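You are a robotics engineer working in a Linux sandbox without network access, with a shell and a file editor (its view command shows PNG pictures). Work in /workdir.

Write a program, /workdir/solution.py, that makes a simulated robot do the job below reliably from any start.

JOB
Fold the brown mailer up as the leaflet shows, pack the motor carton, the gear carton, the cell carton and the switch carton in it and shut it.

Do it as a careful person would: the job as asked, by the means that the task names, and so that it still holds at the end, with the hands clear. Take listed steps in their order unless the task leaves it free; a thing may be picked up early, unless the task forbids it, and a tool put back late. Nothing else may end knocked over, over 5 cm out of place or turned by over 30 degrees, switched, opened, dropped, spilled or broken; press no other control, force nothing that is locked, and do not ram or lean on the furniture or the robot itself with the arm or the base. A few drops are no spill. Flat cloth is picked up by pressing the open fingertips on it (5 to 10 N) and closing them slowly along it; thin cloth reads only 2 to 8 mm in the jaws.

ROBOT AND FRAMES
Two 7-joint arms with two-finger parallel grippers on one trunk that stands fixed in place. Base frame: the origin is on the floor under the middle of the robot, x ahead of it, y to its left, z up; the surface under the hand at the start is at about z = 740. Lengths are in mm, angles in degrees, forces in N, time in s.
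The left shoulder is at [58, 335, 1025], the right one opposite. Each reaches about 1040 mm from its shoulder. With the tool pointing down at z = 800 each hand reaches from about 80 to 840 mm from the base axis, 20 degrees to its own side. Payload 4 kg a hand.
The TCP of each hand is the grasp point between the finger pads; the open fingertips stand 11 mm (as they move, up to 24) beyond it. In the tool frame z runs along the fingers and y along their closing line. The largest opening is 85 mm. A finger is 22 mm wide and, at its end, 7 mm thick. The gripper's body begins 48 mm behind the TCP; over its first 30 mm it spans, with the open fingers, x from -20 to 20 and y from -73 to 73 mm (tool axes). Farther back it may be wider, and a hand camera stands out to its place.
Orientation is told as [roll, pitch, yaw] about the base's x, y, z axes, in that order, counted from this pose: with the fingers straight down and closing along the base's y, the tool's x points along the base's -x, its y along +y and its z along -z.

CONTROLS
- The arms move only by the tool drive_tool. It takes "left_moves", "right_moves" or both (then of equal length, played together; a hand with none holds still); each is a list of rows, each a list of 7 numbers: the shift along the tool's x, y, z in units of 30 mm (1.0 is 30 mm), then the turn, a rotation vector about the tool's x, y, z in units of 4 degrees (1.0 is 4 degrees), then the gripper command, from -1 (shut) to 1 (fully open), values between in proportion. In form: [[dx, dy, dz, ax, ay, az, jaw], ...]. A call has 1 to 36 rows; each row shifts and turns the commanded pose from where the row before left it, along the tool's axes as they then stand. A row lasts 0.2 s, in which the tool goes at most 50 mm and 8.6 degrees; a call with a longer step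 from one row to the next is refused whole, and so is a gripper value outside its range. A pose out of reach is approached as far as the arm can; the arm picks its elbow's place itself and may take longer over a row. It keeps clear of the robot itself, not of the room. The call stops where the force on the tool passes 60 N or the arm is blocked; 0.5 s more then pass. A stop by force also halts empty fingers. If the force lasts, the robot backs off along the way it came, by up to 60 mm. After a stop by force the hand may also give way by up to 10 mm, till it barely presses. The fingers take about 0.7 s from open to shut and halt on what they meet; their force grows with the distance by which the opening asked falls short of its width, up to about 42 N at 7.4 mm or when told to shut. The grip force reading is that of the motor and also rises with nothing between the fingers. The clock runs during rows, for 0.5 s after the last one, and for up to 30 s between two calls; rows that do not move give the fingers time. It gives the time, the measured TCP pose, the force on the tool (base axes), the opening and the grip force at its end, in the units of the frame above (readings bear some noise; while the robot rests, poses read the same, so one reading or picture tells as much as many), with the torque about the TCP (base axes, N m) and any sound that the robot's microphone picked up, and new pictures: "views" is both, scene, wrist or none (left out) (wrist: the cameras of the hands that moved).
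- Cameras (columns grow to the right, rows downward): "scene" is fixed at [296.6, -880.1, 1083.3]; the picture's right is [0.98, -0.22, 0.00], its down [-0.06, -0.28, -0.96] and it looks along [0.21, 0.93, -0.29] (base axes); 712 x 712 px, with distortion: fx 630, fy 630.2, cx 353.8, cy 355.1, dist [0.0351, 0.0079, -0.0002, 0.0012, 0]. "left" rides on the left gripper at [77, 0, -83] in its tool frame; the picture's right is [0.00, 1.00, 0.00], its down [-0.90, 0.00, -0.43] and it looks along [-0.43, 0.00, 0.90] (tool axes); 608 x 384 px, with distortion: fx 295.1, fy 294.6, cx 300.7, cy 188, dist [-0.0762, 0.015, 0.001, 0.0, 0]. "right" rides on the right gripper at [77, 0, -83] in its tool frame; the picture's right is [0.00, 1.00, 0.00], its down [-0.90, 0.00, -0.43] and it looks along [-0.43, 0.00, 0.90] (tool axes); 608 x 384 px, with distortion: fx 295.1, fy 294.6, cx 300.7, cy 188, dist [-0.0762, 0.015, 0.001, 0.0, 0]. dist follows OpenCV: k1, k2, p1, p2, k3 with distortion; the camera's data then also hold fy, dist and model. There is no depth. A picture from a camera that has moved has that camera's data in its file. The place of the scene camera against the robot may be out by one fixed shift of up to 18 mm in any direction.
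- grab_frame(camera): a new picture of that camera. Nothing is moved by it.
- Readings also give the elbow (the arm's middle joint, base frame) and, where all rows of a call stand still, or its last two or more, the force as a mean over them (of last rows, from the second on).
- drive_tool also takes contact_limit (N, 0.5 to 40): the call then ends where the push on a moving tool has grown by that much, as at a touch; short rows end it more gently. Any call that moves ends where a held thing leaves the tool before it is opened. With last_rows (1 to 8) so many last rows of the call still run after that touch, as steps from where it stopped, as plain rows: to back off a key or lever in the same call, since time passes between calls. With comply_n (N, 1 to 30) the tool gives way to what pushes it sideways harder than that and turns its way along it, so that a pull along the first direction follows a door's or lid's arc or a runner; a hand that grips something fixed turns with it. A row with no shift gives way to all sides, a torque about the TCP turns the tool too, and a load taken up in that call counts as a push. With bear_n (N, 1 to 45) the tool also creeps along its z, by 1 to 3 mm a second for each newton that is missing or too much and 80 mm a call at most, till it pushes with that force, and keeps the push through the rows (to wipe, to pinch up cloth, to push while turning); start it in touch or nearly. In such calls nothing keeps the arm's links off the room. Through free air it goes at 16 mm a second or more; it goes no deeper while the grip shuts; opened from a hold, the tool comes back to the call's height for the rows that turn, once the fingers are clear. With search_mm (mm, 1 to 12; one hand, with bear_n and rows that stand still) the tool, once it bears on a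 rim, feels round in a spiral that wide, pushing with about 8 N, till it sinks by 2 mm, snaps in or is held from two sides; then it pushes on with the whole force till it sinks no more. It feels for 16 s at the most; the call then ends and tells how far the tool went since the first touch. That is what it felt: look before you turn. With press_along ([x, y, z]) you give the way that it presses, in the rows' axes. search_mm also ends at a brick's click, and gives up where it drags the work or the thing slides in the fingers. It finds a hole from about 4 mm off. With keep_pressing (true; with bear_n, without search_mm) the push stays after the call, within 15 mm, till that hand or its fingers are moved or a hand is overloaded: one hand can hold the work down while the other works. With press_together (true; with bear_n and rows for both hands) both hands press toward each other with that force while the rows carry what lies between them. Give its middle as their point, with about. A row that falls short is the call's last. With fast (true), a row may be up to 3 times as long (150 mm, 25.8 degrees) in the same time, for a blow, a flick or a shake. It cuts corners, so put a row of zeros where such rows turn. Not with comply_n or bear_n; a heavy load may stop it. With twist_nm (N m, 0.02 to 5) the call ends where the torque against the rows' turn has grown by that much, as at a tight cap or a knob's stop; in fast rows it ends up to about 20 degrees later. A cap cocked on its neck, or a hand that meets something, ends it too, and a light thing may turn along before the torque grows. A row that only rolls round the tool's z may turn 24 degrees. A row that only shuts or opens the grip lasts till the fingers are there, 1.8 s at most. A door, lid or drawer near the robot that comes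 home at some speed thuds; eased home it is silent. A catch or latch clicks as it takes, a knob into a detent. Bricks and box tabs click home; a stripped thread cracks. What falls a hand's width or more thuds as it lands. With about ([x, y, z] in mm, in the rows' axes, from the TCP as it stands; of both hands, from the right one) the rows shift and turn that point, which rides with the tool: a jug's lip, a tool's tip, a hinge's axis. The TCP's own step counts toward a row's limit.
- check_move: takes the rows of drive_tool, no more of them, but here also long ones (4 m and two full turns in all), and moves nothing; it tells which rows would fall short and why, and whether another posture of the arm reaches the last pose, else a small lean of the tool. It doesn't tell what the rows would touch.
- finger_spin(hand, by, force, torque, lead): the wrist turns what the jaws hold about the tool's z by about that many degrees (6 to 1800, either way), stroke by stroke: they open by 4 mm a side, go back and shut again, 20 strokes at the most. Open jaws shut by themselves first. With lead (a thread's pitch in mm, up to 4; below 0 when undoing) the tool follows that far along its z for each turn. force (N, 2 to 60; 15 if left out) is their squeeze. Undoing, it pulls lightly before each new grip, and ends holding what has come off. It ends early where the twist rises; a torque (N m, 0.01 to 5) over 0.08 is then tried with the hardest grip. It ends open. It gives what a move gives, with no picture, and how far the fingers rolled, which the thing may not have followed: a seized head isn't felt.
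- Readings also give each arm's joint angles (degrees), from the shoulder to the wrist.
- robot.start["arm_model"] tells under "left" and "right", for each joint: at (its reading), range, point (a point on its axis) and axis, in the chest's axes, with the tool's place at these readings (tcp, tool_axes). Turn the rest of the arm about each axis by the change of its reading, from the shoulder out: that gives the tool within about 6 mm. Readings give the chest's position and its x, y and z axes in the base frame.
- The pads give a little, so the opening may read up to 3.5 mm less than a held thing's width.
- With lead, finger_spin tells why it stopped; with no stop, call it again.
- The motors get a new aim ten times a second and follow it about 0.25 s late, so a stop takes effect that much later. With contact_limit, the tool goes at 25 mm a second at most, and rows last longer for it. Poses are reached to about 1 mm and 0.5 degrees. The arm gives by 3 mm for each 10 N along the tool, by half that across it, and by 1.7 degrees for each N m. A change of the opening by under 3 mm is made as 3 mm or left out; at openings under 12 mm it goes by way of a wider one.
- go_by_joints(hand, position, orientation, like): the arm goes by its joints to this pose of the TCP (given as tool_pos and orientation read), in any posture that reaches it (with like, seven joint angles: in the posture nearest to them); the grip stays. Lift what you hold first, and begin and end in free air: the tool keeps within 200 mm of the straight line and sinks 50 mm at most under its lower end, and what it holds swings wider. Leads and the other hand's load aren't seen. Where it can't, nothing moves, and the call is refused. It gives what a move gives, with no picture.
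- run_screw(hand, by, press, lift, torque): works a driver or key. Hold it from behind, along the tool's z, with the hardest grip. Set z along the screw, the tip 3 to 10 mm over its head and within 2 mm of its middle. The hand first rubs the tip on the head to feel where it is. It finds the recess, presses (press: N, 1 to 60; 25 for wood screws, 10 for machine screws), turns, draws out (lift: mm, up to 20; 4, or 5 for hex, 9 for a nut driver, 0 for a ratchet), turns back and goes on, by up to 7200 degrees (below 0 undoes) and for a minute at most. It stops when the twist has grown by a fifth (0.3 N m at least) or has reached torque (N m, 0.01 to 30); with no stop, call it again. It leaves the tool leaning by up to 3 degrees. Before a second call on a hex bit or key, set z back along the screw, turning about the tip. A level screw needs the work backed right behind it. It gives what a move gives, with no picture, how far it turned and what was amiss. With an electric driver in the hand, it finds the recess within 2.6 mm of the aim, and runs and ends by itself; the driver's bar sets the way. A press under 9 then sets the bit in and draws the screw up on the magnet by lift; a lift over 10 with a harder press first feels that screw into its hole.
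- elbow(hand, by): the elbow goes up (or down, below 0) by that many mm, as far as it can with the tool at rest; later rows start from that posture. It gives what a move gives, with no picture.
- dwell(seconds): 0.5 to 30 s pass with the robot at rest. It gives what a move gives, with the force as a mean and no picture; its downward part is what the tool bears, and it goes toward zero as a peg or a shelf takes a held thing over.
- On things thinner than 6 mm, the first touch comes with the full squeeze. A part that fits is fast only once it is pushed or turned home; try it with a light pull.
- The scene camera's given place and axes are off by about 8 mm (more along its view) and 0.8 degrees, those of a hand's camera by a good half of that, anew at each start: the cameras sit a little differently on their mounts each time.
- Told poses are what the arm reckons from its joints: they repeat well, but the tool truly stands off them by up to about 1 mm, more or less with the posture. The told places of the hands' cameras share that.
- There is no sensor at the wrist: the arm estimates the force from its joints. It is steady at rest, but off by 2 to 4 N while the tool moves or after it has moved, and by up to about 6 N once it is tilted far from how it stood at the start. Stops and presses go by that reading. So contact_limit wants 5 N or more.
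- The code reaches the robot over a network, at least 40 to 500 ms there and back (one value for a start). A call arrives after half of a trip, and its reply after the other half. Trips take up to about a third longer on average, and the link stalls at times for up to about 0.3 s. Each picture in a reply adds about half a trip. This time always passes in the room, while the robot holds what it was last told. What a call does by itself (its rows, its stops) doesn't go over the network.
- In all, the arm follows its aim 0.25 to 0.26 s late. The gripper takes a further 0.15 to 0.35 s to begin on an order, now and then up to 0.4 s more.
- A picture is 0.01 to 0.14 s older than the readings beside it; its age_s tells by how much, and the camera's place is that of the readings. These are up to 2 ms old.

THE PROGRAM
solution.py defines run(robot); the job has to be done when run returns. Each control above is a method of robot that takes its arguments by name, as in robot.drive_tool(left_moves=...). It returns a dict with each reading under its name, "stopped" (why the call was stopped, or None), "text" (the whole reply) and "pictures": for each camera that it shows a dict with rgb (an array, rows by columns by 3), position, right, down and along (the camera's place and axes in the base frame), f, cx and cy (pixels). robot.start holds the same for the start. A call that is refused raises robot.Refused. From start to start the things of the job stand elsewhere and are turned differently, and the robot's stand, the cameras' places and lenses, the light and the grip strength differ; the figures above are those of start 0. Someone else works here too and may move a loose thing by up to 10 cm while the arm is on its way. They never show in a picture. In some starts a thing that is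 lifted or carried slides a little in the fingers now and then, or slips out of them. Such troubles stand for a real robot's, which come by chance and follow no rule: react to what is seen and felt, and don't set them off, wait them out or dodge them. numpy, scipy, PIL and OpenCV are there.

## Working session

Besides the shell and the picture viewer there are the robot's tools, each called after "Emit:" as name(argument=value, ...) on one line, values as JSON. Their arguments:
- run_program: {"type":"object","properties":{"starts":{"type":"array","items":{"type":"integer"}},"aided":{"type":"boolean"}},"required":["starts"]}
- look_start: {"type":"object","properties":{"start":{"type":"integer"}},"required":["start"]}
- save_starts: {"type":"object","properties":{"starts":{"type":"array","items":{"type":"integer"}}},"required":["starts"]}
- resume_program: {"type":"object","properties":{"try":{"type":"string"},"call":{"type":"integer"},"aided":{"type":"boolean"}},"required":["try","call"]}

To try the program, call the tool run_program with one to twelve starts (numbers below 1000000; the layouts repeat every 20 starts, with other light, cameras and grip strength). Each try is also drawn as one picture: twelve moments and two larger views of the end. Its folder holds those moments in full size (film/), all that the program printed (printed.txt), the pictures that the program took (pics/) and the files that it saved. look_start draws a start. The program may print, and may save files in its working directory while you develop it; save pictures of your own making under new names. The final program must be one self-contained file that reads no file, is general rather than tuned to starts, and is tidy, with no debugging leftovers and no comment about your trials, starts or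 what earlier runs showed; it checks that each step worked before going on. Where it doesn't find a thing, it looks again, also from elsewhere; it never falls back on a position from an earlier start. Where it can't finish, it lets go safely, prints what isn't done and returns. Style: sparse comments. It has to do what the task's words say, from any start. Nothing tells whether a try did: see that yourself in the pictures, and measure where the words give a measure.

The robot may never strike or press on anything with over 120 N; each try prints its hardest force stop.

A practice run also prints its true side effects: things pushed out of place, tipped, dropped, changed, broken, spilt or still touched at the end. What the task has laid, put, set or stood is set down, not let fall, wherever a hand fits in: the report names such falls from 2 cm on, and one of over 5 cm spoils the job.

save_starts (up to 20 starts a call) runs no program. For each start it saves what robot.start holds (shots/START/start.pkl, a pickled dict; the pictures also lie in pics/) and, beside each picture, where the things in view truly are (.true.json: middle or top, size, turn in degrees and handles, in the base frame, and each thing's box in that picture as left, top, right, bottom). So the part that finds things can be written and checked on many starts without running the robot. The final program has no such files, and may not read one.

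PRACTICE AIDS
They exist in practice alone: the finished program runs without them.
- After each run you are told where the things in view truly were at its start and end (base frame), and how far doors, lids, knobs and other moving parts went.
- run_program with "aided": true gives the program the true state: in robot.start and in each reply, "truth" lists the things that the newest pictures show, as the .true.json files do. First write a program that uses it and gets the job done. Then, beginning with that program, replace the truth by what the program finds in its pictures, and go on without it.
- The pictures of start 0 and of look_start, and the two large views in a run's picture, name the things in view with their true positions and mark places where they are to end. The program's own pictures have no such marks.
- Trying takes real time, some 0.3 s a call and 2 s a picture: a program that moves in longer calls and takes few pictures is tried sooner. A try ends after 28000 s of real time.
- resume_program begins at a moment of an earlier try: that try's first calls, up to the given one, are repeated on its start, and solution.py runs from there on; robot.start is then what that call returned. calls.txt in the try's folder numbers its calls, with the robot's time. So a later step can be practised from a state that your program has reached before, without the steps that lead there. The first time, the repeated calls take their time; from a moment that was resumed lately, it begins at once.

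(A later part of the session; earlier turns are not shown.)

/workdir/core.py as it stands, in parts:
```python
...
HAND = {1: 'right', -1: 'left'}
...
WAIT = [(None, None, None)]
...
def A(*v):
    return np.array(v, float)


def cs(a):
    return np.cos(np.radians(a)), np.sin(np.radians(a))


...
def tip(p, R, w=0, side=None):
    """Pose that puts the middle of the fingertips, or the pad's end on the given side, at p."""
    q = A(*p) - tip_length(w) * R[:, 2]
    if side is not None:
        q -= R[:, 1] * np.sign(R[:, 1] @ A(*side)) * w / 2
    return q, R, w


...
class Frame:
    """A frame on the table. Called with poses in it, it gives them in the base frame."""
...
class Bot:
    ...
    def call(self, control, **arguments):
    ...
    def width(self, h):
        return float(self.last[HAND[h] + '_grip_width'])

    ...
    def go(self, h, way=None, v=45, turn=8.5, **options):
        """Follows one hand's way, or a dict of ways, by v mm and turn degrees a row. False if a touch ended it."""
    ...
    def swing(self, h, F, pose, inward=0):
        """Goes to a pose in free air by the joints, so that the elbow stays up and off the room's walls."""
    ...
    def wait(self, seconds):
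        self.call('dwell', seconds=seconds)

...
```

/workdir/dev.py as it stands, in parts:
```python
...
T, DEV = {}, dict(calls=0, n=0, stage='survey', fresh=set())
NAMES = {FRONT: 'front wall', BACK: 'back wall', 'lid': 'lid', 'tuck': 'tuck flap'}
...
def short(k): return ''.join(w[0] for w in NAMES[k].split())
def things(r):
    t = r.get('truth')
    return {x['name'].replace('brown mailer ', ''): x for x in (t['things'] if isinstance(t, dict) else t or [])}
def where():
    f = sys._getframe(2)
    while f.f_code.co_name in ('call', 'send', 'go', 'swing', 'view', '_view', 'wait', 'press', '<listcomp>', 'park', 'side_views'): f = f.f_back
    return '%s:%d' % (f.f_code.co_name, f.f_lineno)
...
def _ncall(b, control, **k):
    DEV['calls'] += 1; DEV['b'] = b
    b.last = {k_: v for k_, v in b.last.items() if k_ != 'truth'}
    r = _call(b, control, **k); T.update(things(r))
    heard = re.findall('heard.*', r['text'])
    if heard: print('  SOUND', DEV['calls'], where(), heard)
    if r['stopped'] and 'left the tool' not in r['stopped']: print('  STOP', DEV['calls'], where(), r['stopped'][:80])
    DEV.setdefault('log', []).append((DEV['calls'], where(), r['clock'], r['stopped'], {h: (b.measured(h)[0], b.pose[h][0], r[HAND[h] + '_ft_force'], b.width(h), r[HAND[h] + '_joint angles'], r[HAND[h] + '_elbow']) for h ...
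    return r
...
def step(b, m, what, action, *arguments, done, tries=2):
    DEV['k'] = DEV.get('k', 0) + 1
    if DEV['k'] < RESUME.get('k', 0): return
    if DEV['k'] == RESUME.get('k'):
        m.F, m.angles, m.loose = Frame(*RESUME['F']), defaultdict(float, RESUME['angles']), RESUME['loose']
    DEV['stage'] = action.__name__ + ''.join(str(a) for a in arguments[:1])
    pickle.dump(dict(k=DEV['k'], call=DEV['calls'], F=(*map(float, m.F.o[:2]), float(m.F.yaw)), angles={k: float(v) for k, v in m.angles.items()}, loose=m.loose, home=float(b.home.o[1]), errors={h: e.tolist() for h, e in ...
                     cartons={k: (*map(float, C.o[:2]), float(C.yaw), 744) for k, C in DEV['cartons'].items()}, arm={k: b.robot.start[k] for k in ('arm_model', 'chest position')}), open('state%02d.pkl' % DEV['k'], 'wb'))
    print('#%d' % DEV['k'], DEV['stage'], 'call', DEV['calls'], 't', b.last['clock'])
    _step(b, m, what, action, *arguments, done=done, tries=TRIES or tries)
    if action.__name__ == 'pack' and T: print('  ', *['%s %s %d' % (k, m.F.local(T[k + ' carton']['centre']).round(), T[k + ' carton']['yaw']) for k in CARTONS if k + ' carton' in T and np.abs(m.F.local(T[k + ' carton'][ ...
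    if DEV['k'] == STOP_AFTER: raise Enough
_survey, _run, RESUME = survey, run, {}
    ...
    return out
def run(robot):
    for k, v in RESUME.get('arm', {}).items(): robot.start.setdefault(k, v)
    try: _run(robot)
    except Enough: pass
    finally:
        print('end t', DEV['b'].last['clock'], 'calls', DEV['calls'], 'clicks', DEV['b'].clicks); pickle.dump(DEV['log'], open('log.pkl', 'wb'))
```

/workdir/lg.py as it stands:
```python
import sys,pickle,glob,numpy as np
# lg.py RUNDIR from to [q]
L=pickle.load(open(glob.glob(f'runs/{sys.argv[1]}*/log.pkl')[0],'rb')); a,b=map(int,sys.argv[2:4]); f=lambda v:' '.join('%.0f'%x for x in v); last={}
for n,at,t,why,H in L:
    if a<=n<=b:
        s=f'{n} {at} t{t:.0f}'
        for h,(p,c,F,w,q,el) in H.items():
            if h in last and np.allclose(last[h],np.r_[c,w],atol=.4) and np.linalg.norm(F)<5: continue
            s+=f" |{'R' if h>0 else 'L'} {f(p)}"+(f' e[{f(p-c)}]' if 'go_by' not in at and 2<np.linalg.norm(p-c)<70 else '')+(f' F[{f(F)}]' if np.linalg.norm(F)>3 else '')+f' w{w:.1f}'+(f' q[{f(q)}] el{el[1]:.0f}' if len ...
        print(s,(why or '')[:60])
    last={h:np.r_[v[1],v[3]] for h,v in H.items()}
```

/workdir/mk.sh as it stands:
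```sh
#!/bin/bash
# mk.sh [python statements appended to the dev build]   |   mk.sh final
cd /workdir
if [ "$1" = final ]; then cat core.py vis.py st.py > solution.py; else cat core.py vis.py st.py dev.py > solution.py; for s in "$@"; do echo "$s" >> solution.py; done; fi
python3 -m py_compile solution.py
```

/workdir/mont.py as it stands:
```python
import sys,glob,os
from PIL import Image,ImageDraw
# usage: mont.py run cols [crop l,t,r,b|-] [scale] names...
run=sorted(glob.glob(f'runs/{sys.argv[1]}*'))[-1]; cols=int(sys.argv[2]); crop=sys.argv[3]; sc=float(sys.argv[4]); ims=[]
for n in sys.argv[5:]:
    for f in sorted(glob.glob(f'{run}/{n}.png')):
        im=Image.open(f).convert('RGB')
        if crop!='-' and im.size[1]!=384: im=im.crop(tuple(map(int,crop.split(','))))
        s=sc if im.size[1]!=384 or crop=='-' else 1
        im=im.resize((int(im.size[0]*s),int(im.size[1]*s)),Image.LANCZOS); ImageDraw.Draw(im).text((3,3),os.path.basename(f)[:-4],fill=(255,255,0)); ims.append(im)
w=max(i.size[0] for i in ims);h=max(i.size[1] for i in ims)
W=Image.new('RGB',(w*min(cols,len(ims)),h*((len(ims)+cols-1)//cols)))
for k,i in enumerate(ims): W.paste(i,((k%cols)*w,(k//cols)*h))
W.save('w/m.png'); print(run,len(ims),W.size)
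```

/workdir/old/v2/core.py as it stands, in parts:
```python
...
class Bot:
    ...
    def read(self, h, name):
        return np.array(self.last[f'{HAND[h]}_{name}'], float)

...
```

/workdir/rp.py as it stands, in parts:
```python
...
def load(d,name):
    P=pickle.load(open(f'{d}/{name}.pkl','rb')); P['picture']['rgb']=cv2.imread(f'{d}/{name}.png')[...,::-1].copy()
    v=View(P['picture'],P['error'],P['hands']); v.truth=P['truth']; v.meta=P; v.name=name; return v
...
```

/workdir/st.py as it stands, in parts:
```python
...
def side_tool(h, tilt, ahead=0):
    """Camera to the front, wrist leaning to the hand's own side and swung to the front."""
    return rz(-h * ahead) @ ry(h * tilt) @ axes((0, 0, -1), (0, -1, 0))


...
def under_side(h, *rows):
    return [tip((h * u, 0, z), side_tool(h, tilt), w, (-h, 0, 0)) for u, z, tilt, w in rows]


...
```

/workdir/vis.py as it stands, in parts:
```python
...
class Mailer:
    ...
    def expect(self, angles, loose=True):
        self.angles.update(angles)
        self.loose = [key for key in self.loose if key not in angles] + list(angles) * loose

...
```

```bash
cd /workdir && python3 lg.py 034_start34 90 120; echo; python3 lg.py 034_start27 104 140; echo; python3 lg.py 034_start41 28 44; ls runs/034_start34 runs/034_start34/film | head -70 | tr '\n' ' '
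```

```text
90 look:519 t269 |R 470 -355 1060 w0.0 |L 470 265 1061 w0.0 
91 hold_front:571 t276 
92 hold_front:572 t277 |L 416 16 838 w60.1 
93 hold_front:573 t280 |L 430 8 793 e[1 -1 3] F[4 -1 5] w3.3 
94 square:715 t281 |L 445 9 795 e[1 -1 4] F[-2 -0 5] w2.6 
95 square:717 t284 |L 445 9 795 e[1 -1 4] F[-1 -1 5] w2.6 
96 square:718 t286 |R 522 -141 864 w64.0 |L 445 9 795 e[1 -1 4] F[-1 -1 5] w2.6 
97 square:719 t287 |R 531 -140 824 w64.0 |L 445 9 795 e[1 -1 4] F[-1 -1 6] w2.6 
98 square:719 t290 |R 508 -134 813 e[1 1 -11] F[-3 -4 14] w65.3 
99 square:721 t292 |R 508 -134 813 F[-2 -3 14] w65.3 |L 422 82 898 w50.2 
100 square:723 t300 |R 508 -134 813 F[-2 -3 14] w65.3 
101 square:724 t302 |R 508 -134 813 F[-2 -3 14] w65.3 |L 492 39 781 F[3 -2 -1] w34.0 
102 square:725 t304 |R 508 -134 813 F[-2 -3 14] w65.3 |L 492 37 781 w3.3 
103 square:726 t306 |R 499 -156 854 F[-3 -0 -0] w64.0 |L 492 36 781 w2.6 stopped in row 3 (right hand): the held thing left the tool;
104 square:726 t307 |L 492 36 781 w2.6 
105 roll:740 t318 
106 roll:741 t320 |R 517 -240 794 w0.0 
107 roll:742 t323 |R 512 -167 812 w50.2 
108 roll:743 t329 |R 508 -123 778 F[-3 0 1] w32.0 
109 roll:745 t331 |R 509 -130 782 F[-4 -1 -2] w15.5 |L 492 36 782 F[3 -0 -1] w3.3 
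110 roll:746 t337 |R 509 -132 777 e[0 2 3] F[-2 3 4] w18.8 
111 roll:748 t339 |R 509 -133 845 F[-3 2 0] w39.9 
112 roll:750 t341 |R 509 -133 847 w0.0 
113 roll:751 t342 |R 510 -133 832 w0.0 |L 492 36 782 F[2 -2 -1] w2.6 
114 roll:751 t344 |R 509 -133 824 e[0 -1 -8] F[-5 -3 16] w0.0 
115 roll:752 t346 |R 486 -224 932 e[-0 1 -9] w0.0 
116 leave_side:709 t348 |L 437 105 912 F[3 -1 -1] w28.1 
117 lock_first:761 t362 
118 lock_first:761 t374 |R 470 -355 1060 w0.0 
119 look:519 t376 |R 512 -208 1042 F[-1 -2 2] w0.0 |L 513 111 1041 w0.0 
120 look:519 t376 

104 square:726 t292 |L 500 50 782 w3.2 
105 roll:740 t302 
106 roll:741 t304 |R 490 -229 794 w0.0 
107 roll:742 t307 |R 493 -156 812 w50.8 
108 roll:743 t313 |R 496 -111 778 w31.6 
109 roll:745 t315 |R 496 -119 782 w14.5 
110 roll:746 t319 |R 496 -120 778 e[0 2 5] w15.9 stopped in row 13 (right hand): the held thing left the tool
111 roll:746 t323 |R 496 -120 776 e[1 2 2] F[2 3 6] w18.8 
112 roll:748 t324 |R 495 -121 845 w40.3 
113 roll:750 t326 |R 495 -121 847 w0.0 
114 roll:751 t327 |R 496 -120 832 w0.0 
115 roll:751 t328 |R 495 -120 825 e[-0 1 -6] F[-2 1 17] w0.0 
116 roll:752 t330 |R 460 -209 932 e[-1 -1 -9] w0.0 
117 leave_side:709 t332 |L 455 123 912 w28.1 
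118 lock_first:761 t346 
119 lock_first:761 t357 |R 470 -350 1060 w0.0 
120 look:519 t359 |R 510 -196 1042 w0.0 |L 510 124 1042 w0.0 
121 look:519 t359 
122 look:519 t359 
123 look:519 t362 |R 469 -351 1061 w0.0 |L 470 269 1060 w0.0 
124 lock_second:766 t375 
125 lock_second:767 t378 |R 492 -120 777 w9.6 
126 roll:740 t389 
127 roll:741 t392 |L 510 158 794 w0.0 
128 roll:742 t396 |L 506 85 813 F[2 3 0] w50.5 
129 roll:743 t401 |L 504 40 778 w31.9 
130 roll:745 t404 |L 505 48 783 w17.7 
131 roll:746 t410 |R 492 -119 776 F[2 4 1] w9.6 |L 506 49 781 e[1 -2 7] F[-2 -4 10] w17.7 
132 roll:748 t412 |L 505 53 846 e[0 3 2] w40.3 
133 roll:750 t413 |L 505 53 848 e[0 3 2] w0.0 
134 roll:751 t414 |L 506 52 833 e[1 3 2] w0.0 
135 roll:751 t416 |L 506 52 824 e[1 2 -7] F[-4 3 15] w0.0 
136 roll:752 t418 |L 479 142 932 e[-0 0 -10] w0.0 
137 leave_side:709 t420 |R 439 -186 906 w40.3 
138 lock_second:772 t432 
139 lock_second:772 t445 |R 470 -350 1060 w40.3 
140 look:519 t446 |R 510 -194 1042 w0.0 |L 510 125 1043 w0.0 

28 lift_front:622 t53 |L 468 341 987 e[-2 -1 -13] w0.0 
29 crease_walls:636 t55 |R 331 43 846 e[-1 -1 -1] w2.8 
30 crease_walls:639 t57 |L 547 82 872 e[-3 -0 -20] w0.0 
31 crease_walls:640 t59 |L 515 31 768 e[-6 1 -3] F[-8 7 29] w0.0 
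32 crease_walls:640 t60 |L 515 31 768 e[-5 1 -3] F[-7 5 25] w0.0 
33 crease_walls:641 t62 |R 420 -20 904 e[-3 0 3] F[-4 -0 9] w2.8 |L 516 30 768 F[-4 4 25] w0.0 
34 crease_walls:642 t64 |L 586 117 918 e[-1 -0 -14] w0.0 
35 crease_walls:643 t66 |R 525 -91 848 w2.8 
36 crease_walls:645 t70 
37 crease_walls:646 t72 |L 470 341 1059 w0.0 
38 crease_walls:647 t75 |R 334 41 837 e[-1 -0 -2] w2.8 
39 crease_walls:648 t79 |R 449 -26 790 F[-0 0 4] w2.8 
40 crease_walls:652 t83 
41 leave_front:580 t87 |R 415 -108 913 w29.5 
42 crease_walls:654 t90 
43 look:519 t91 |R 500 -127 1042 w0.0 |L 499 192 1041 w0.0 
44 look:519 t91 
runs/034_start34: calls.txt film film.png log.pkl pics printed.txt s003.pkl s007.pkl s009.pkl s011.pkl s013.pkl s015.pkl solution.py state01.pkl state02.pkl state03.pkl state04.pkl v001.pkl v001.png v002.pkl v002.png v003.pkl v003.png v004.pkl v004.png v005.pkl v005.png v006.pkl v006.png v007.pkl v007.png v008.pkl v008.png v009.pkl v009.png v010.pkl v010.png v011.pkl v011.png v012.pkl v012.png v013.pkl v013.png v014.pkl v014.png v015.pkl v015.png v016.pkl v016.png  runs/034_start34/film: 00_0s.png 01_22s.png 02_41s.png 03_59s.png 04_77s.png 05_102s.png 06_136s.png 07_162s.png 08_213s.png 09_257s.png 10_318s.png 11_379s.png 
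```

View /workdir/runs/034_start41/film.png

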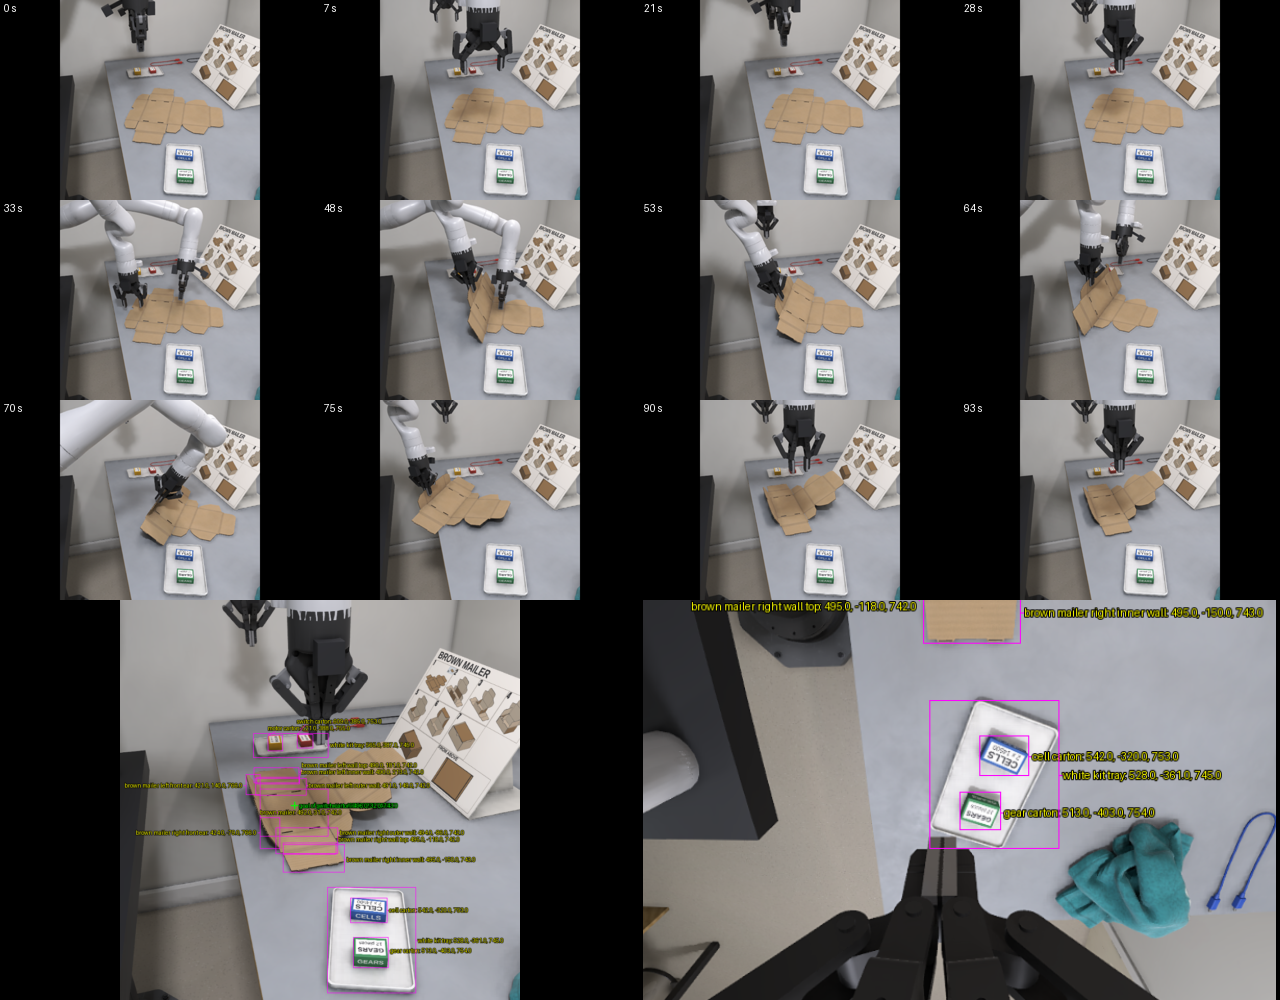

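```bash
cd /workdir && python3 lg.py 034_start34 29 39; python3 lg.py 034_start29 29 39; python3 lg.py 033_start29 29 39;  python3 mont.py 034_start41 3 100,150,600,600 0.9 'film/07*' 'film/08*' 'film/09*'
```

```text
29 crease_walls:636 t69 |R 331 -34 849 e[-2 -1 1] F[-2 -4 3] w2.6 
30 crease_walls:639 t72 |L 546 6 875 e[-4 1 -17] w0.0 
31 crease_walls:640 t74 |L 514 -46 767 e[-6 1 -4] F[-5 7 26] w0.0 
32 crease_walls:640 t75 |L 514 -46 767 e[-6 1 -4] F[-5 7 26] w0.0 
33 crease_walls:641 t77 |R 421 -97 904 e[-3 -0 3] F[-6 -2 6] w3.3 |L 515 -48 767 F[-3 5 24] w0.0 
34 crease_walls:642 t80 |R 423 -98 901 w2.6 |L 585 39 918 e[-2 -2 -14] w0.0 
35 crease_walls:643 t82 |R 524 -169 848 F[-3 -0 4] w2.6 
36 crease_walls:645 t86 
37 crease_walls:646 t89 |L 470 264 1060 w0.0 
38 crease_walls:647 t93 |R 334 -35 840 F[-2 -1 4] w2.6 
39 crease_walls:648 t97 |R 448 -103 790 F[-2 1 3] w2.6 
29 crease_walls:636 t61 |R 332 88 849 F[-2 2 4] w2.9 
30 crease_walls:639 t64 |L 547 122 879 e[-3 -3 -13] w0.0 
31 crease_walls:640 t65 |L 515 69 767 e[-5 -3 -4] F[-6 2 19] w0.0 
32 crease_walls:640 t66 |L 515 69 767 e[-5 -3 -4] F[-7 3 25] w0.0 
33 crease_walls:641 t68 |R 421 24 904 e[-2 1 3] F[-4 1 4] w2.9 |L 516 68 767 F[-5 2 24] w0.0 
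34 crease_walls:642 t71 |R 423 24 904 e[-1 1 2] F[-2 3 3] w2.9 |L 585 158 920 e[-1 -2 -11] w0.0 
35 crease_walls:643 t72 |R 527 -49 856 e[3 -1 9] F[0 -2 12] w2.9 
36 crease_walls:645 t77 |R 528 -50 855 e[3 -2 8] F[1 -2 12] w2.9 
37 crease_walls:646 t80 |R 528 -50 855 e[3 -2 8] F[1 -2 12] w2.9 |L 470 385 1060 w0.0 
38 crease_walls:647 t83 |R 336 86 840 F[-1 2 2] w2.9 
39 crease_walls:648 t87 |R 450 17 790 w2.9 
29 crease_walls:631 t61 |R 331 88 850 e[-1 1 2] F[-1 2 3] w2.9 
30 crease_walls:634 t63 |L 547 122 879 e[-3 -3 -12] w0.0 
31 crease_walls:635 t65 |L 515 70 767 e[-5 -2 -4] F[-3 0 17] w0.0 
32 crease_walls:635 t66 |L 515 70 767 e[-5 -2 -4] F[-6 2 26] w0.0 
33 crease_walls:636 t68 |R 421 24 904 e[-3 1 3] F[-4 0 5] w3.3 |L 516 70 767 F[-5 2 25] w0.0 
34 crease_walls:637 t69 |L 585 159 922 e[-1 -1 -10] w0.0 
35 crease_walls:638 t71 |R 526 -49 854 e[1 -0 7] F[-0 -0 12] w2.9 
36 crease_walls:640 t75 |R 526 -49 854 e[2 -1 7] F[0 -1 11] w2.9 
37 crease_walls:641 t78 |R 526 -49 854 e[2 -1 7] F[0 -1 11] w2.9 |L 470 385 1061 w0.0 
38 crease_walls:642 t84 |R 449 18 790 F[-2 2 2] w3.3 
39 crease_walls:647 t88 
runs/034_start41 3 (1350, 405)
```

View /workdir/w/m.png

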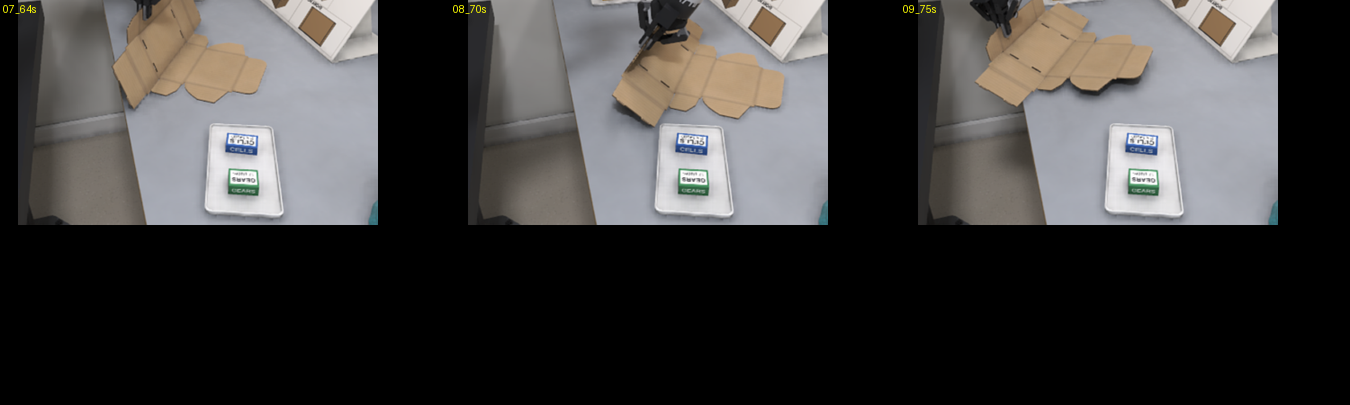

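```bash
cd /workdir && python3 - <<'EOF'
s=open('dev.py').read()
s=s.replace('''def run(robot):
    for k, v in RESUME''','''PEEK, RESUMES, _go = (), [], Bot.go
def peek(b, tag='', cameras=('scene', 'left', 'right')):
    t = {}
    for c in cameras:
        r = b.call('grab_frame', camera=c); t.update(things(r)); DEV['p'] = DEV.get('p', 0) + (c == cameras[0])
        cv2.imwrite('p%02d%s.png' % (DEV['p'], c[0]), r['pictures'][c]['rgb'][..., ::-1])
    M = t.get('brown mailer', {})
    print('  p%02d' % DEV['p'], tag, *['%s=%.0f' % (short(k), t[n]['now']) for k, n in NAMES.items() if n in t and abs(t[n]['now']) > 4], M.get('centre'), M.get('yaw'), M.get('tilt') or '',
          *['%s w%.1f F%s' % (HAND[h][0], b.width(h), np.round(b.last[HAND[h] + '_ft_force']).astype(int)) for h in HAND])
def _ngo(b, *a, **k):
    r = _go(b, *a, **k); f = sys._getframe(1)
    if f.f_code.co_name in PEEK: peek(b, '%s:%d' % (f.f_code.co_name, f.f_lineno))
    return r
Bot.go = _ngo
def run(robot):
    if RESUMES: RESUME.update(min(RESUMES, key=lambda s: abs(s['clock'] - robot.start['clock']) + np.linalg.norm(s['hand'] - robot.start['right_tool_pos'])))
    for k, v in RESUME''')
s=s.replace("('call', 'send', 'go', 'swing',","('call', 'send', 'go', '_ngo', 'swing',")
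s=s.replace("DEV.setdefault('log', []).append(","if control != 'grab_frame': DEV.setdefault('log', []).append(")
s=s.replace("pickle.dump(dict(k=DEV['k'], call=DEV['calls'],","pickle.dump(dict(k=DEV['k'], call=DEV['calls'], clock=b.last['clock'], hand=b.last['right_tool_pos'],")
open('dev.py','w').write(s)
EOF
cat > res.sh <<'EOF'
#!/bin/bash
# res.sh "RUNDIR:K RUNDIR:K ..." [statements] : build that resumes at step K of those runs; prints the call numbers
cd /workdir; L=$1; shift
S=$(python3 -c "
import pickle,sys
out=[]
for a in '$L'.split():
    d,k=a.split(':'); s=pickle.load(open('runs/%s/state%02d.pkl'%(d,int(k)),'rb'))
    if 'clock' not in s:
        r=[x for x in pickle.load(open('runs/%s/log.pkl'%d,'rb')) if x[0]==s['call']][0]; s['clock']=r[2]; s['hand']=r[4][1][0]
    s['hand']=[float(x) for x in s['hand']]; out.append(s); print(d,'call',s['call'],file=sys.stderr)
print('RESUMES =',out); print('for _s in RESUMES: _s[\"hand\"] = A(*_s[\"hand\"])')")
./mk.sh "$S" "$@"
EOF
cat > w/x1.py <<'EOF'
def roll(b, m, h):
    def over(tilt, w, u=92, z=30):
        return tip((h * u, 0, z), side_tool(h, tilt), w, (h, 0, 0))
    def deep(z, tilt, w):
        return tip(A(h * 90, 0, z + 36) + 36 * side_tool(h, tilt)[:, 2], side_tool(h, tilt), w, (h, 0, 0))
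    F, z = m.F, np.clip(122 * cs(m.angles['outer', h])[1] - 20, 18, 40)
    m.expect({('outer', h): 90, ('top', h): 86, ('inner', h): 94})
    b.swing(h, F, under_side(h, (228, 150, 45, 0))[0], 6)
    b.go(h, F(*under_side(h, (228, z + 20, 46, 0), (212, z + 2, 46, 0), (186, z, 47, 0), (174, 38, 51, 0))))
    b.go(h, F(*under_side(h, (152, 57, 55, 0), (130, 72, 56, 22), (110, 80, 58, 42), (88, 82, 59, 50))) + WAIT, v=10)
    b.go(h, F(over(58, 50), over(47, 50), over(38, 46)), v=10, turn=4)
    b.go(h, F(over(30, 42), over(22, 37), over(12, 33)), v=10, turn=4)
    b.go(h, F(over(2, 27), over(-2, 31, 91, 14)), v=10, turn=4)
    b.go(h, F(deep(15, 1, 23), deep(17, 2, 15)) + WAIT * 2, v=2)
    b.go(h, F(deep(15, -5, 15), deep(13, -8, 15)), turn=0.8)
    b.go(h, F(deep(12, -11, 15), deep(11, -14, 15), deep(11, -16, 15)), turn=0.8)
    P = tip((h * 84.7, 0, 16), side_tool(h, 0), 40)
    b.go(h, F(deep(12, -10, 30), P))
    raise Enough
PEEK = ('roll', 'square')
EOF
./res.sh "034_start34:4 034_start27:5" "$(cat w/x1.py)"
```

```text
034_start34 call 90
034_start27 call 123
```

Emit:
resume_program(try="034_start34", call=90, aided=true)

```text
start 34: the program ran to its end; ended at 376 s after 70 calls; force stops 0; side effects: kit mailer left front ear is still touched; kit mailer left back ear is still touched; picture: runs/035_start34/film.png
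truly, at the start (base frame, mm): brown mailer middle [558.0, -33.0, 741.0], turned -95.0 degrees; motor carton middle [634.0, 253.0, 755.0], turned -105.0 degrees; brown mailer inside top [562.0, -33.0, 743.0], turned -95.0 degrees; gear carton middle [632.0, -413.0, 754.0], turned -84.0 degrees; cell carton middle [544.0, -423.0, 753.0], turned -88.0 degrees; switch carton middle [720.0, 237.0, 753.0], turned -101.0 degrees; brown mailer left inner wall middle [573.0, 148.0, 741.0], turned to 0.0 degrees (shut 90.0, open 0.0); brown mailer left wall top middle [571.0, 116.0, 741.0], turned to 0.0 degrees (shut 90.0, open 0.0); brown mailer left front ear middle [483.0, 84.0, 741.0], turned to -0.0 degrees (shut 90.0, open 0.0); brown mailer left outer wall middle [568.0, 84.0, 741.0], turned to -0.0 degrees (shut 90.0, open 0.0); brown mailer right inner wall middle [543.0, -214.0, 741.0], turned to 0.0 degrees (shut 90.0, open 0.0); brown mailer right wall top middle [545.0, -182.0, 741.0], turned to 0.0 degrees (shut 90.0, open 0.0); brown mailer left back ear middle [651.0, 70.0, 741.0], turned to 0.0 degrees (shut 90.0, open 0.0); brown mailer right front ear middle [465.0, -135.0, 741.0], turned to -0.0 degrees (shut 90.0, open 0.0); brown mailer right outer wall middle [548.0, -150.0, 741.0], turned to -0.0 degrees (shut 90.0, open 0.0); white kit tray middle [677.0, 245.0, 745.0], turned -101.0 degrees
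truly, at the end (base frame, mm): brown mailer middle [502.0, -48.0, 742.0], turned -86.0 degrees; motor carton middle [634.0, 253.0, 755.0], turned -105.0 degrees; brown mailer inside top [506.0, -47.0, 743.0], turned -86.0 degrees; gear carton middle [632.0, -413.0, 754.0], turned -84.0 degrees; cell carton middle [544.0, -423.0, 753.0], turned -88.0 degrees; switch carton middle [720.0, 237.0, 753.0], turned -101.0 degrees; brown mailer right inner wall middle [508.0, -129.0, 772.0], turned to 98.0 degrees (shut 90.0, open 0.0); brown mailer right outer wall middle [509.0, -136.0, 771.0], turned to 89.6 degrees (shut 90.0, open 0.0); brown mailer right wall top middle [509.0, -133.0, 800.0], turned to 81.2 degrees (shut 90.0, open 0.0); brown mailer left front ear middle [465.0, 35.0, 769.0], turned to 89.9 degrees (shut 90.0, open 0.0); brown mailer right back ear middle [542.0, -130.0, 771.0], turned to 89.5 degrees (shut 90.0, open 0.0); brown mailer right front ear middle [478.0, -135.0, 769.0], turned to 89.5 degrees (shut 90.0, open 0.0); brown mailer left outer wall middle [494.0, 63.0, 760.0], turned to 39.4 degrees (shut 90.0, open 0.0); brown mailer left back ear middle [529.0, 39.0, 771.0], turned to 89.9 degrees (shut 90.0, open 0.0); brown mailer left wall top middle [492.0, 88.0, 781.0], turned to 1.0 degrees (shut 90.0, open 0.0); brown mailer left inner wall middle [490.0, 111.0, 802.0], turned to 1.1 degrees (shut 90.0, open 0.0)
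truly, parts that move: brown mailer left inner wall turns from 90 (shut) to 0 (open) degrees: 0 at the start, -0.2 to 6.1 on the way, 1.1 at the end; brown mailer left wall top turns from 90 (shut) to 0 (open) degrees: 0 at the start, -0.3 to 9.1 on the way, 1 at the end; brown mailer left front ear turns from 90 (shut) to 0 (open) degrees: -0 at the start, -0 to 146 on the way, 89.9 at the end; brown mailer left outer wall turns from 90 (shut) to 0 (open) degrees: -0 at the start, -0.3 to 93.4 on the way, 39.4 at the end; brown mailer right inner wall turns from 90 (shut) to 0 (open) degrees: 0 at the start, 0 to 101.1 on the way, 98 at the end; brown mailer right wall top turns from 90 (shut) to 0 (open) degrees: 0 at the start, 0 to 98 on the way, 81.2 at the end; brown mailer left back ear turns from 90 (shut) to 0 (open) degrees: 0 at the start, -0.1 to 129.9 on the way, 89.9 at the end; brown mailer right front ear turns from 90 (shut) to 0 (open) degrees: -0 at the start, -0 to 143.3 on the way, 89.5 at the end
#4 lock_first1 call 90 t 268.6
  p01 square:715 fw=92 bw=67 rfe=88 lbe=68 lfe=88 low=44 [502.0, -44.0, 742.0] -86.0  r w0.0 F[-2  2  0] l w2.6 F[0 0 4]
  p02 square:718 fw=92 rbe=68 rfe=88 row=46 lfe=88 low=44 [502.0, -44.0, 742.0] -86.0  r w64.0 F[ 0  0 -2] l w2.6 F[-2 -1  4]
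  p03 square:721 fw=92 bw=87 l=-5 rbe=85 rfe=88 row=46 [502.0, -44.0, 741.0] -86.0  r w65.7 F[-3 -1 14] l w50.2 F[ 2 -1  0]
  p04 square:724 rbe=85 rfe=88 row=46 lbe=81 lfe=88 low=35 [502.0, -44.0, 741.0] -86.0  r w65.7 F[-3 -1 14] l w34.0 F[ 2 -1  0]
  p05 square:725 rbe=85 rfe=88 row=46 lbe=92 lfe=92 low=39 [502.0, -44.0, 742.0] -86.0  r w65.7 F[-2 -1 13] l w3.3 F[1 3 0]
  p06 square:726 fw=92 bw=87 lbe=90 lfe=90 low=39 [502.0, -48.0, 742.0] -86.0  r w64.0 F[-2 -1  0] l w2.6 F[ 2 -1 -1]
  p07 roll:1095 fw=92 bw=87 row=46 lbe=90 lfe=90 low=39 [502.0, -48.0, 742.0] -86.0  r w0.0 F[-1  0  0] l w2.6 F[ 1 -2 -1]
  p08 roll:1096 rbe=90 rfe=90 row=90 lbe=90 lfe=90 low=39 [502.0, -48.0, 742.0] -86.0  r w50.2 F[-2 -1  0] l w2.6 F[ 1  0 -1]
  p09 roll:1097 rbe=90 row=90 rwt=71 riw=23 lbe=91 lfe=91 low=39 [502.0, -46.0, 741.0] -86.0  r w47.5 F[-2 -2  2] l w3.3 F[2 2 0]
  p10 roll:1098 rbe=89 rfe=89 row=88 rwt=91 riw=45 lbe=89 lfe=89 low=39 [502.0, -49.0, 742.0] -86.0  r w33.3 F[0 2 2] l w3.3 F[ 1 -3 -2]
  p11 roll:1099 fw=91 rfe=90 row=89 rwt=98 riw=57 lbe=90 lfe=89 low=39 [502.0, -49.0, 741.0] -85.0  r w31.7 F[-2  1  4] l w3.3 F[ 2 -2  0]
  p12 roll:1100 fw=91 rbe=89 rfe=90 row=89 rwt=73 riw=100 lbe=90 lfe=90 low=39 [502.0, -48.0, 742.0] -86.0  r w15.2 F[-1 -2  0] l w2.6 F[ 3 -2  0]
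  p13 roll:1101 rbe=90 rfe=90 row=90 rwt=79 riw=100 lbe=90 lfe=90 low=39 [502.0, -48.0, 742.0] -86.0  r w15.8 F[-2  0  1] l w2.6 F[ 2 -1 -1]
  SOUND 153 roll:1102 ['heard: click, click']
  p14 roll:1102 rbe=90 rfe=90 row=90 rwt=81 riw=99 lbe=89 lfe=89 low=39 [503.0, -49.0, 742.0] -85.0  r w19.1 F[-4  4  5] l w2.6 F[ 2 -4  0]
  p15 roll:1104 rbe=90 rfe=90 row=90 rwt=81 riw=98 lbe=90 lfe=90 low=39 [502.0, -48.0, 742.0] -86.0  r w39.9 F[-2  0  2] l w2.6 F[ 1 -1 -2]
end t 373.2 calls 160 clicks 2
```

Emit:
resume_program(try="034_start27", call=123, aided=true)

```text
start 27: the program ran to its end; ended at 425 s after 39 calls; force stops 0; side effects: kit mailer right side is still touched; kit mailer right inner is still touched; picture: runs/036_start27/film.png
truly, at the start (base frame, mm): brown mailer middle [430.0, 14.0, 741.0], turned -162.0 degrees; motor carton middle [403.0, 254.0, 755.0], turned 5.0 degrees; brown mailer inside top [431.0, 10.0, 743.0], turned -162.0 degrees; gear carton middle [391.0, -332.0, 754.0], turned 22.0 degrees; cell carton middle [423.0, -413.0, 753.0], turned 17.0 degrees; switch carton middle [389.0, 341.0, 753.0], turned 9.0 degrees; brown mailer tuck flap middle [509.0, -223.0, 741.0], turned to -0.0 degrees (shut 90.0, open 0.0); brown mailer left front ear middle [508.0, 128.0, 741.0], turned to -0.0 degrees (shut 90.0, open 0.0); white kit tray middle [407.0, -372.0, 745.0], turned 22.0 degrees; brown mailer lid middle [483.0, -147.0, 741.0], turned to -0.0 degrees (shut 90.0, open 0.0); brown mailer left outer wall middle [542.0, 51.0, 741.0], turned to -0.0 degrees (shut 90.0, open 0.0); brown mailer left wall top middle [572.0, 61.0, 741.0], turned to 0.0 degrees (shut 90.0, open 0.0); brown mailer left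 inner wall middle [602.0, 71.0, 741.0], turned to 0.0 degrees (shut 90.0, open 0.0); brown mailer right lid wing middle [390.0, -179.0, 741.0], turned to 0.0 degrees (shut 90.0, open 0.0); brown mailer front wall middle [403.0, 95.0, 741.0], turned to 0.0 degrees (shut 90.0, open 0.0); brown mailer left lid wing middle [577.0, -117.0, 741.0], turned to 0.0 degrees (shut 90.0, open 0.0)
truly, at the end (base frame, mm): brown mailer middle [501.0, -34.0, 741.0], turned -93.0 degrees; motor carton middle [403.0, 254.0, 755.0], turned 5.0 degrees; brown mailer inside top [505.0, -34.0, 743.0], turned -93.0 degrees; gear carton middle [391.0, -332.0, 754.0], turned 22.0 degrees; cell carton middle [423.0, -413.0, 753.0], turned 17.0 degrees; switch carton middle [389.0, 341.0, 753.0], turned 9.0 degrees; brown mailer right inner wall middle [497.0, -116.0, 772.0], turned to 99.5 degrees (shut 90.0, open 0.0); brown mailer left inner wall middle [505.0, 47.0, 772.0], turned to 99.4 degrees (shut 90.0, open 0.0); brown mailer right outer wall middle [496.0, -122.0, 771.0], turned to 89.7 degrees (shut 90.0, open 0.0); brown mailer left outer wall middle [505.0, 54.0, 771.0], turned to 89.6 degrees (shut 90.0, open 0.0); brown mailer left wall top middle [505.0, 51.0, 800.0], turned to 79.7 degrees (shut 90.0, open 0.0); brown mailer right wall top middle [497.0, -119.0, 800.0], turned to 80.9 degrees (shut 90.0, open 0.0); brown mailer left front ear middle [474.0, 53.0, 769.0], turned to 89.5 degrees (shut 90.0, open 0.0); brown mailer right back ear middle [529.0, -121.0, 770.0], turned to 89.5 degrees (shut 90.0, open 0.0); brown mailer left lid wing middle [566.0, 61.0, 855.0], turned to 0.3 degrees (shut 90.0, open 0.0); brown mailer front wall middle [445.0, -31.0, 770.0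], turned to 90.3 degrees (shut 90.0, open 0.0)
truly, parts that move: brown mailer tuck flap turns from 90 (shut) to 0 (open) degrees: -0 at the start, -0 to 0.3 on the way, 0.2 at the end; brown mailer left front ear turns from 90 (shut) to 0 (open) degrees: -0 at the start, -0 to 147.1 on the way, 89.5 at the end; brown mailer lid turns from 90 (shut) to 0 (open) degrees: -0 at the start, -5 to 2.7 on the way, -1.3 at the end; brown mailer left outer wall turns from 90 (shut) to 0 (open) degrees: -0 at the start, -1.9 to 93.3 on the way, 89.6 at the end; brown mailer left wall top turns from 90 (shut) to 0 (open) degrees: 0 at the start, 0 to 99.1 on the way, 79.7 at the end; brown mailer left inner wall turns from 90 (shut) to 0 (open) degrees: 0 at the start, 0 to 102.4 on the way, 99.4 at the end; brown mailer right lid wing turns from 90 (shut) to 0 (open) degrees: 0 at the start, -1.1 to 0.8 on the way, -1.1 at the end; brown mailer front wall turns from 90 (shut) to 0 (open) degrees: 0 at the start, -15.8 to 101.7 on the way, 90.3 at the end
#5 lock_second-1 call 123 t 362.1
  p01 roll:1095 fw=91 bw=88 rbe=90 row=90 rwt=81 riw=99 lbe=82 low=38 [501.0, -34.0, 741.0] -93.0  r w9.6 F[0 0 2] l w0.0 F[ 0  1 -1]
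  p02 roll:1096 fw=90 rbe=90 row=90 rwt=81 riw=99 lbe=90 lfe=90 low=90 lwt=5 [501.0, -34.0, 742.0] -93.0  r w9.3 F[0 0 1] l w50.8 F[2 2 0]
  p03 roll:1097 fw=90 rbe=90 row=90 rwt=81 riw=99 low=90 lwt=83 liw=8 [501.0, -34.0, 742.0] -93.0  r w9.6 F[ 0 -2  4] l w46.4 F[0 2 2]
  p04 roll:1098 fw=90 bw=88 rbe=90 row=90 rwt=81 riw=99 lfe=90 low=90 lwt=99 liw=31 [501.0, -34.0, 742.0] -93.0  r w9.6 F[1 3 1] l w32.5 F[1 0 3]
  p05 roll:1099 fw=90 bw=88 rbe=90 row=90 rwt=81 riw=99 lfe=90 low=90 lwt=99 liw=54 [501.0, -34.0, 741.0] -93.0  r w9.6 F[0 2 1] l w31.3 F[0 0 3]
  p06 roll:1100 fw=90 rbe=90 row=90 rwt=81 riw=99 lfe=90 low=89 lwt=79 liw=90 [501.0, -34.0, 743.0] -93.0 1 r w9.6 F[ 1 -1  1] l w18.3 F[0 3 0]
  p07 roll:1101 fw=90 rbe=90 row=90 rwt=81 riw=99 lfe=90 low=90 lwt=70 liw=102 [501.0, -34.0, 741.0] -93.0  r w9.6 F[2 3 0] l w20.3 F[-1 -1  6]
  SOUND 155 roll:1102 ['heard: click, click']
  p08 roll:1102 fw=90 rbe=90 row=90 rwt=81 riw=100 lfe=90 low=90 lwt=80 liw=101 [501.0, -34.0, 741.0] -93.0  r w9.6 F[1 1 0] l w17.7 F[ 0 -1  8]
  p09 roll:1104 fw=90 rbe=90 row=90 rwt=81 riw=100 lfe=90 low=90 lwt=80 liw=99 [501.0, -34.0, 742.0] -93.0  r w9.6 F[1 1 0] l w40.3 F[ 0  1 -1]
end t 423.1 calls 162 clicks 2
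```

```bash
cd /workdir && python3 lg.py 034_start29 108 112; cat > w/x2.py <<'EOF'
def run(robot):
    b = Bot(robot); peek(b, 'start')
    M = T['brown mailer']; h = 1 if b.width(1) > 12 else -1
    F = {503: Frame(503, -48, -85.6), 501: Frame(500, -35, -92.9), 498: Frame(498, 73, -87.8)}[503 if M['centre'][1] < -42 else 501 if M['centre'][1] < 0 else 498]
    def deep(z, tilt, w):
        return tip(A(h * 90, 0, z + 36) + 36 * side_tool(h, tilt)[:, 2], side_tool(h, tilt), w, (h, 0, 0))
    print({k: (v['centre'], v.get('now')) for k, v in T.items() if HAND[h] in k and 'wing' not in k})
    P = F(deep(11, -16, 15))[0]; print('cmd - meas', F.M.T @ (P[0] - b.pose[h][0]), Rot.from_matrix(P[1].T @ b.pose[h][1]).as_rotvec(degrees=True))
    b.pose[h] = P; b.pose[-h] = (*b.pose[-h][:2], 0)
    b.wait(2); peek(b, 'waited')
    for row in ((10, -12, 15), (9, -8, 15), (8, -4, 15), (7, 0, 15), (6, 4, 15)):
        b.go(h, F(deep(*row)), turn=0.8); peek(b, str(row))
EOF
./mk.sh "$(cat w/x2.py)"
```

```text
108 roll:745 t304 |R 500 -10 782 w15.6 
109 roll:746 t310 |R 501 -11 776 e[-0 2 2] F[0 2 3] w19.1 
110 roll:748 t313 |R 501 -12 844 w40.0 
111 roll:750 t314 |R 500 -12 847 F[-3 2 1] w0.0 
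112 roll:751 t315 |R 501 -12 832 w0.0 
```

Emit:
resume_program(try="034_start34", call=110, aided=true)

```text
start 34: the program ran to its end; ended at 367 s after 28 calls; force stops 0; side effects: kit mailer left front ear is still touched; kit mailer left back ear is still touched; kit mailer right side is still touched; kit mailer right inner is still touched; picture: runs/037_start34/film.png
truly, at the start (base frame, mm): brown mailer middle [558.0, -33.0, 741.0], turned -95.0 degrees; motor carton middle [634.0, 253.0, 755.0], turned -105.0 degrees; brown mailer inside top [562.0, -33.0, 743.0], turned -95.0 degrees; gear carton middle [632.0, -413.0, 754.0], turned -84.0 degrees; cell carton middle [544.0, -423.0, 753.0], turned -88.0 degrees; switch carton middle [720.0, 237.0, 753.0], turned -101.0 degrees; brown mailer left inner wall middle [573.0, 148.0, 741.0], turned to 0.0 degrees (shut 90.0, open 0.0); brown mailer left wall top middle [571.0, 116.0, 741.0], turned to 0.0 degrees (shut 90.0, open 0.0); brown mailer left front ear middle [483.0, 84.0, 741.0], turned to -0.0 degrees (shut 90.0, open 0.0); brown mailer left outer wall middle [568.0, 84.0, 741.0], turned to -0.0 degrees (shut 90.0, open 0.0); brown mailer right inner wall middle [543.0, -214.0, 741.0], turned to 0.0 degrees (shut 90.0, open 0.0); brown mailer right wall top middle [545.0, -182.0, 741.0], turned to 0.0 degrees (shut 90.0, open 0.0); brown mailer left back ear middle [651.0, 70.0, 741.0], turned to 0.0 degrees (shut 90.0, open 0.0); brown mailer right front ear middle [465.0, -135.0, 741.0], turned to -0.0 degrees (shut 90.0, open 0.0); brown mailer right outer wall middle [548.0, -150.0, 741.0], turned to -0.0 degrees (shut 90.0, open 0.0); white kit tray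 middle [677.0, 245.0, 745.0], turned -101.0 degrees
truly, at the end (base frame, mm): brown mailer middle [504.0, -47.0, 741.0], turned -85.0 degrees; motor carton middle [634.0, 253.0, 755.0], turned -105.0 degrees; brown mailer inside top [508.0, -46.0, 743.0], turned -85.0 degrees; gear carton middle [632.0, -413.0, 754.0], turned -84.0 degrees; cell carton middle [544.0, -423.0, 753.0], turned -88.0 degrees; switch carton middle [720.0, 237.0, 753.0], turned -101.0 degrees; brown mailer right outer wall middle [511.0, -135.0, 771.0], turned to 89.6 degrees (shut 90.0, open 0.0); brown mailer right inner wall middle [510.0, -126.0, 774.0], turned to 105.9 degrees (shut 90.0, open 0.0); brown mailer left front ear middle [466.0, 35.0, 769.0], turned to 90.7 degrees (shut 90.0, open 0.0); brown mailer right wall top middle [511.0, -132.0, 801.0], turned to 68.1 degrees (shut 90.0, open 0.0); brown mailer right front ear middle [480.0, -134.0, 769.0], turned to 89.5 degrees (shut 90.0, open 0.0); brown mailer right back ear middle [544.0, -129.0, 770.0], turned to 89.5 degrees (shut 90.0, open 0.0); brown mailer left outer wall middle [495.0, 64.0, 760.0], turned to 39.2 degrees (shut 90.0, open 0.0); brown mailer left back ear middle [530.0, 40.0, 770.0], turned to 90.7 degrees (shut 90.0, open 0.0); brown mailer left wall top middle [493.0, 89.0, 781.0], turned to 1.0 degrees (shut 90.0, open 0.0); brown mailer left inner wall middle [491.0, 113.0, 801.0], turned to 1.1 degrees (shut 90.0, open 0.0)
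truly, parts that move: brown mailer left inner wall turns from 90 (shut) to 0 (open) degrees: 0 at the start, 0 to 1.3 on the way, 1.1 at the end; brown mailer left wall top turns from 90 (shut) to 0 (open) degrees: 0 at the start, 0 to 1.2 on the way, 1 at the end; brown mailer left front ear turns from 90 (shut) to 0 (open) degrees: -0 at the start, -0 to 91 on the way, 90.7 at the end; brown mailer left outer wall turns from 90 (shut) to 0 (open) degrees: -0 at the start, -0 to 43.9 on the way, 39.2 at the end; brown mailer right inner wall turns from 90 (shut) to 0 (open) degrees: 0 at the start, 0 to 108.5 on the way, 105.9 at the end; brown mailer right wall top turns from 90 (shut) to 0 (open) degrees: 0 at the start, 0 to 76.3 on the way, 68.1 at the end; brown mailer left back ear turns from 90 (shut) to 0 (open) degrees: 0 at the start, 0 to 91 on the way, 90.7 at the end; brown mailer right front ear turns from 90 (shut) to 0 (open) degrees: -0 at the start, -0 to 89.9 on the way, 89.5 at the end
  p01 start rbe=90 rfe=90 row=90 rwt=73 riw=108 lbe=89 lfe=89 low=39 [504.0, -49.0, 742.0] -85.0  r w18.8 F[-2  3  4] l w3.3 F[ 2 -4  0]
{'right inner wall': ([511.0, -130.0, 774.0], 107.5), 'right outer wall': ([512.0, -137.0, 771.0], 90.4), 'right wall top': ([511.0, -133.0, 801.0], 72.7), 'right front ear': ([481.0, -136.0, 769.0], 89.9), 'right back ear': ([544.0, -131.0, 771.0], 90.0)}
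cmd - meas [ 1.5  0.4 -3. ] [-1.3  0.2  0. ]
  p02 waited rbe=90 rfe=90 row=90 rwt=74 riw=106 lbe=89 lfe=89 low=39 [504.0, -49.0, 742.0] -85.0  r w19.1 F[-2  3  4] l w3.3 F[ 2 -4  0]
  p03 (10, -12, 15) rbe=90 rfe=90 row=90 rwt=74 riw=106 lbe=89 lfe=89 low=39 [504.0, -49.0, 741.0] -85.0  r w17.5 F[-1  2  4] l w3.3 F[ 3 -4  0]
  p04 (9, -8, 15) rbe=90 rfe=90 row=90 rwt=73 riw=107 lbe=90 lfe=90 low=39 [504.0, -48.0, 742.0] -85.0  r w14.5 F[ 0 -1  2] l w3.3 F[ 2 -2  0]
  p05 (8, -4, 15) rbe=90 rfe=90 row=90 rwt=69 riw=108 lbe=90 lfe=90 low=39 [504.0, -48.0, 742.0] -85.0  r w14.5 F[ 0 -2  1] l w2.6 F[ 1 -1  0]
  p06 (7, 0, 15) rbe=90 rfe=90 row=90 rwt=68 riw=106 lbe=90 lfe=90 low=39 [504.0, -48.0, 742.0] -85.0  r w14.5 F[-1  0  1] l w2.6 F[ 3 -1 -1]
  p07 (6, 4, 15) rbe=90 rfe=90 row=90 rwt=68 riw=106 lbe=91 lfe=91 low=39 [504.0, -47.0, 741.0] -85.0  r w14.9 F[-2 -2  1] l w3.3 F[ 2  2 -1]
```

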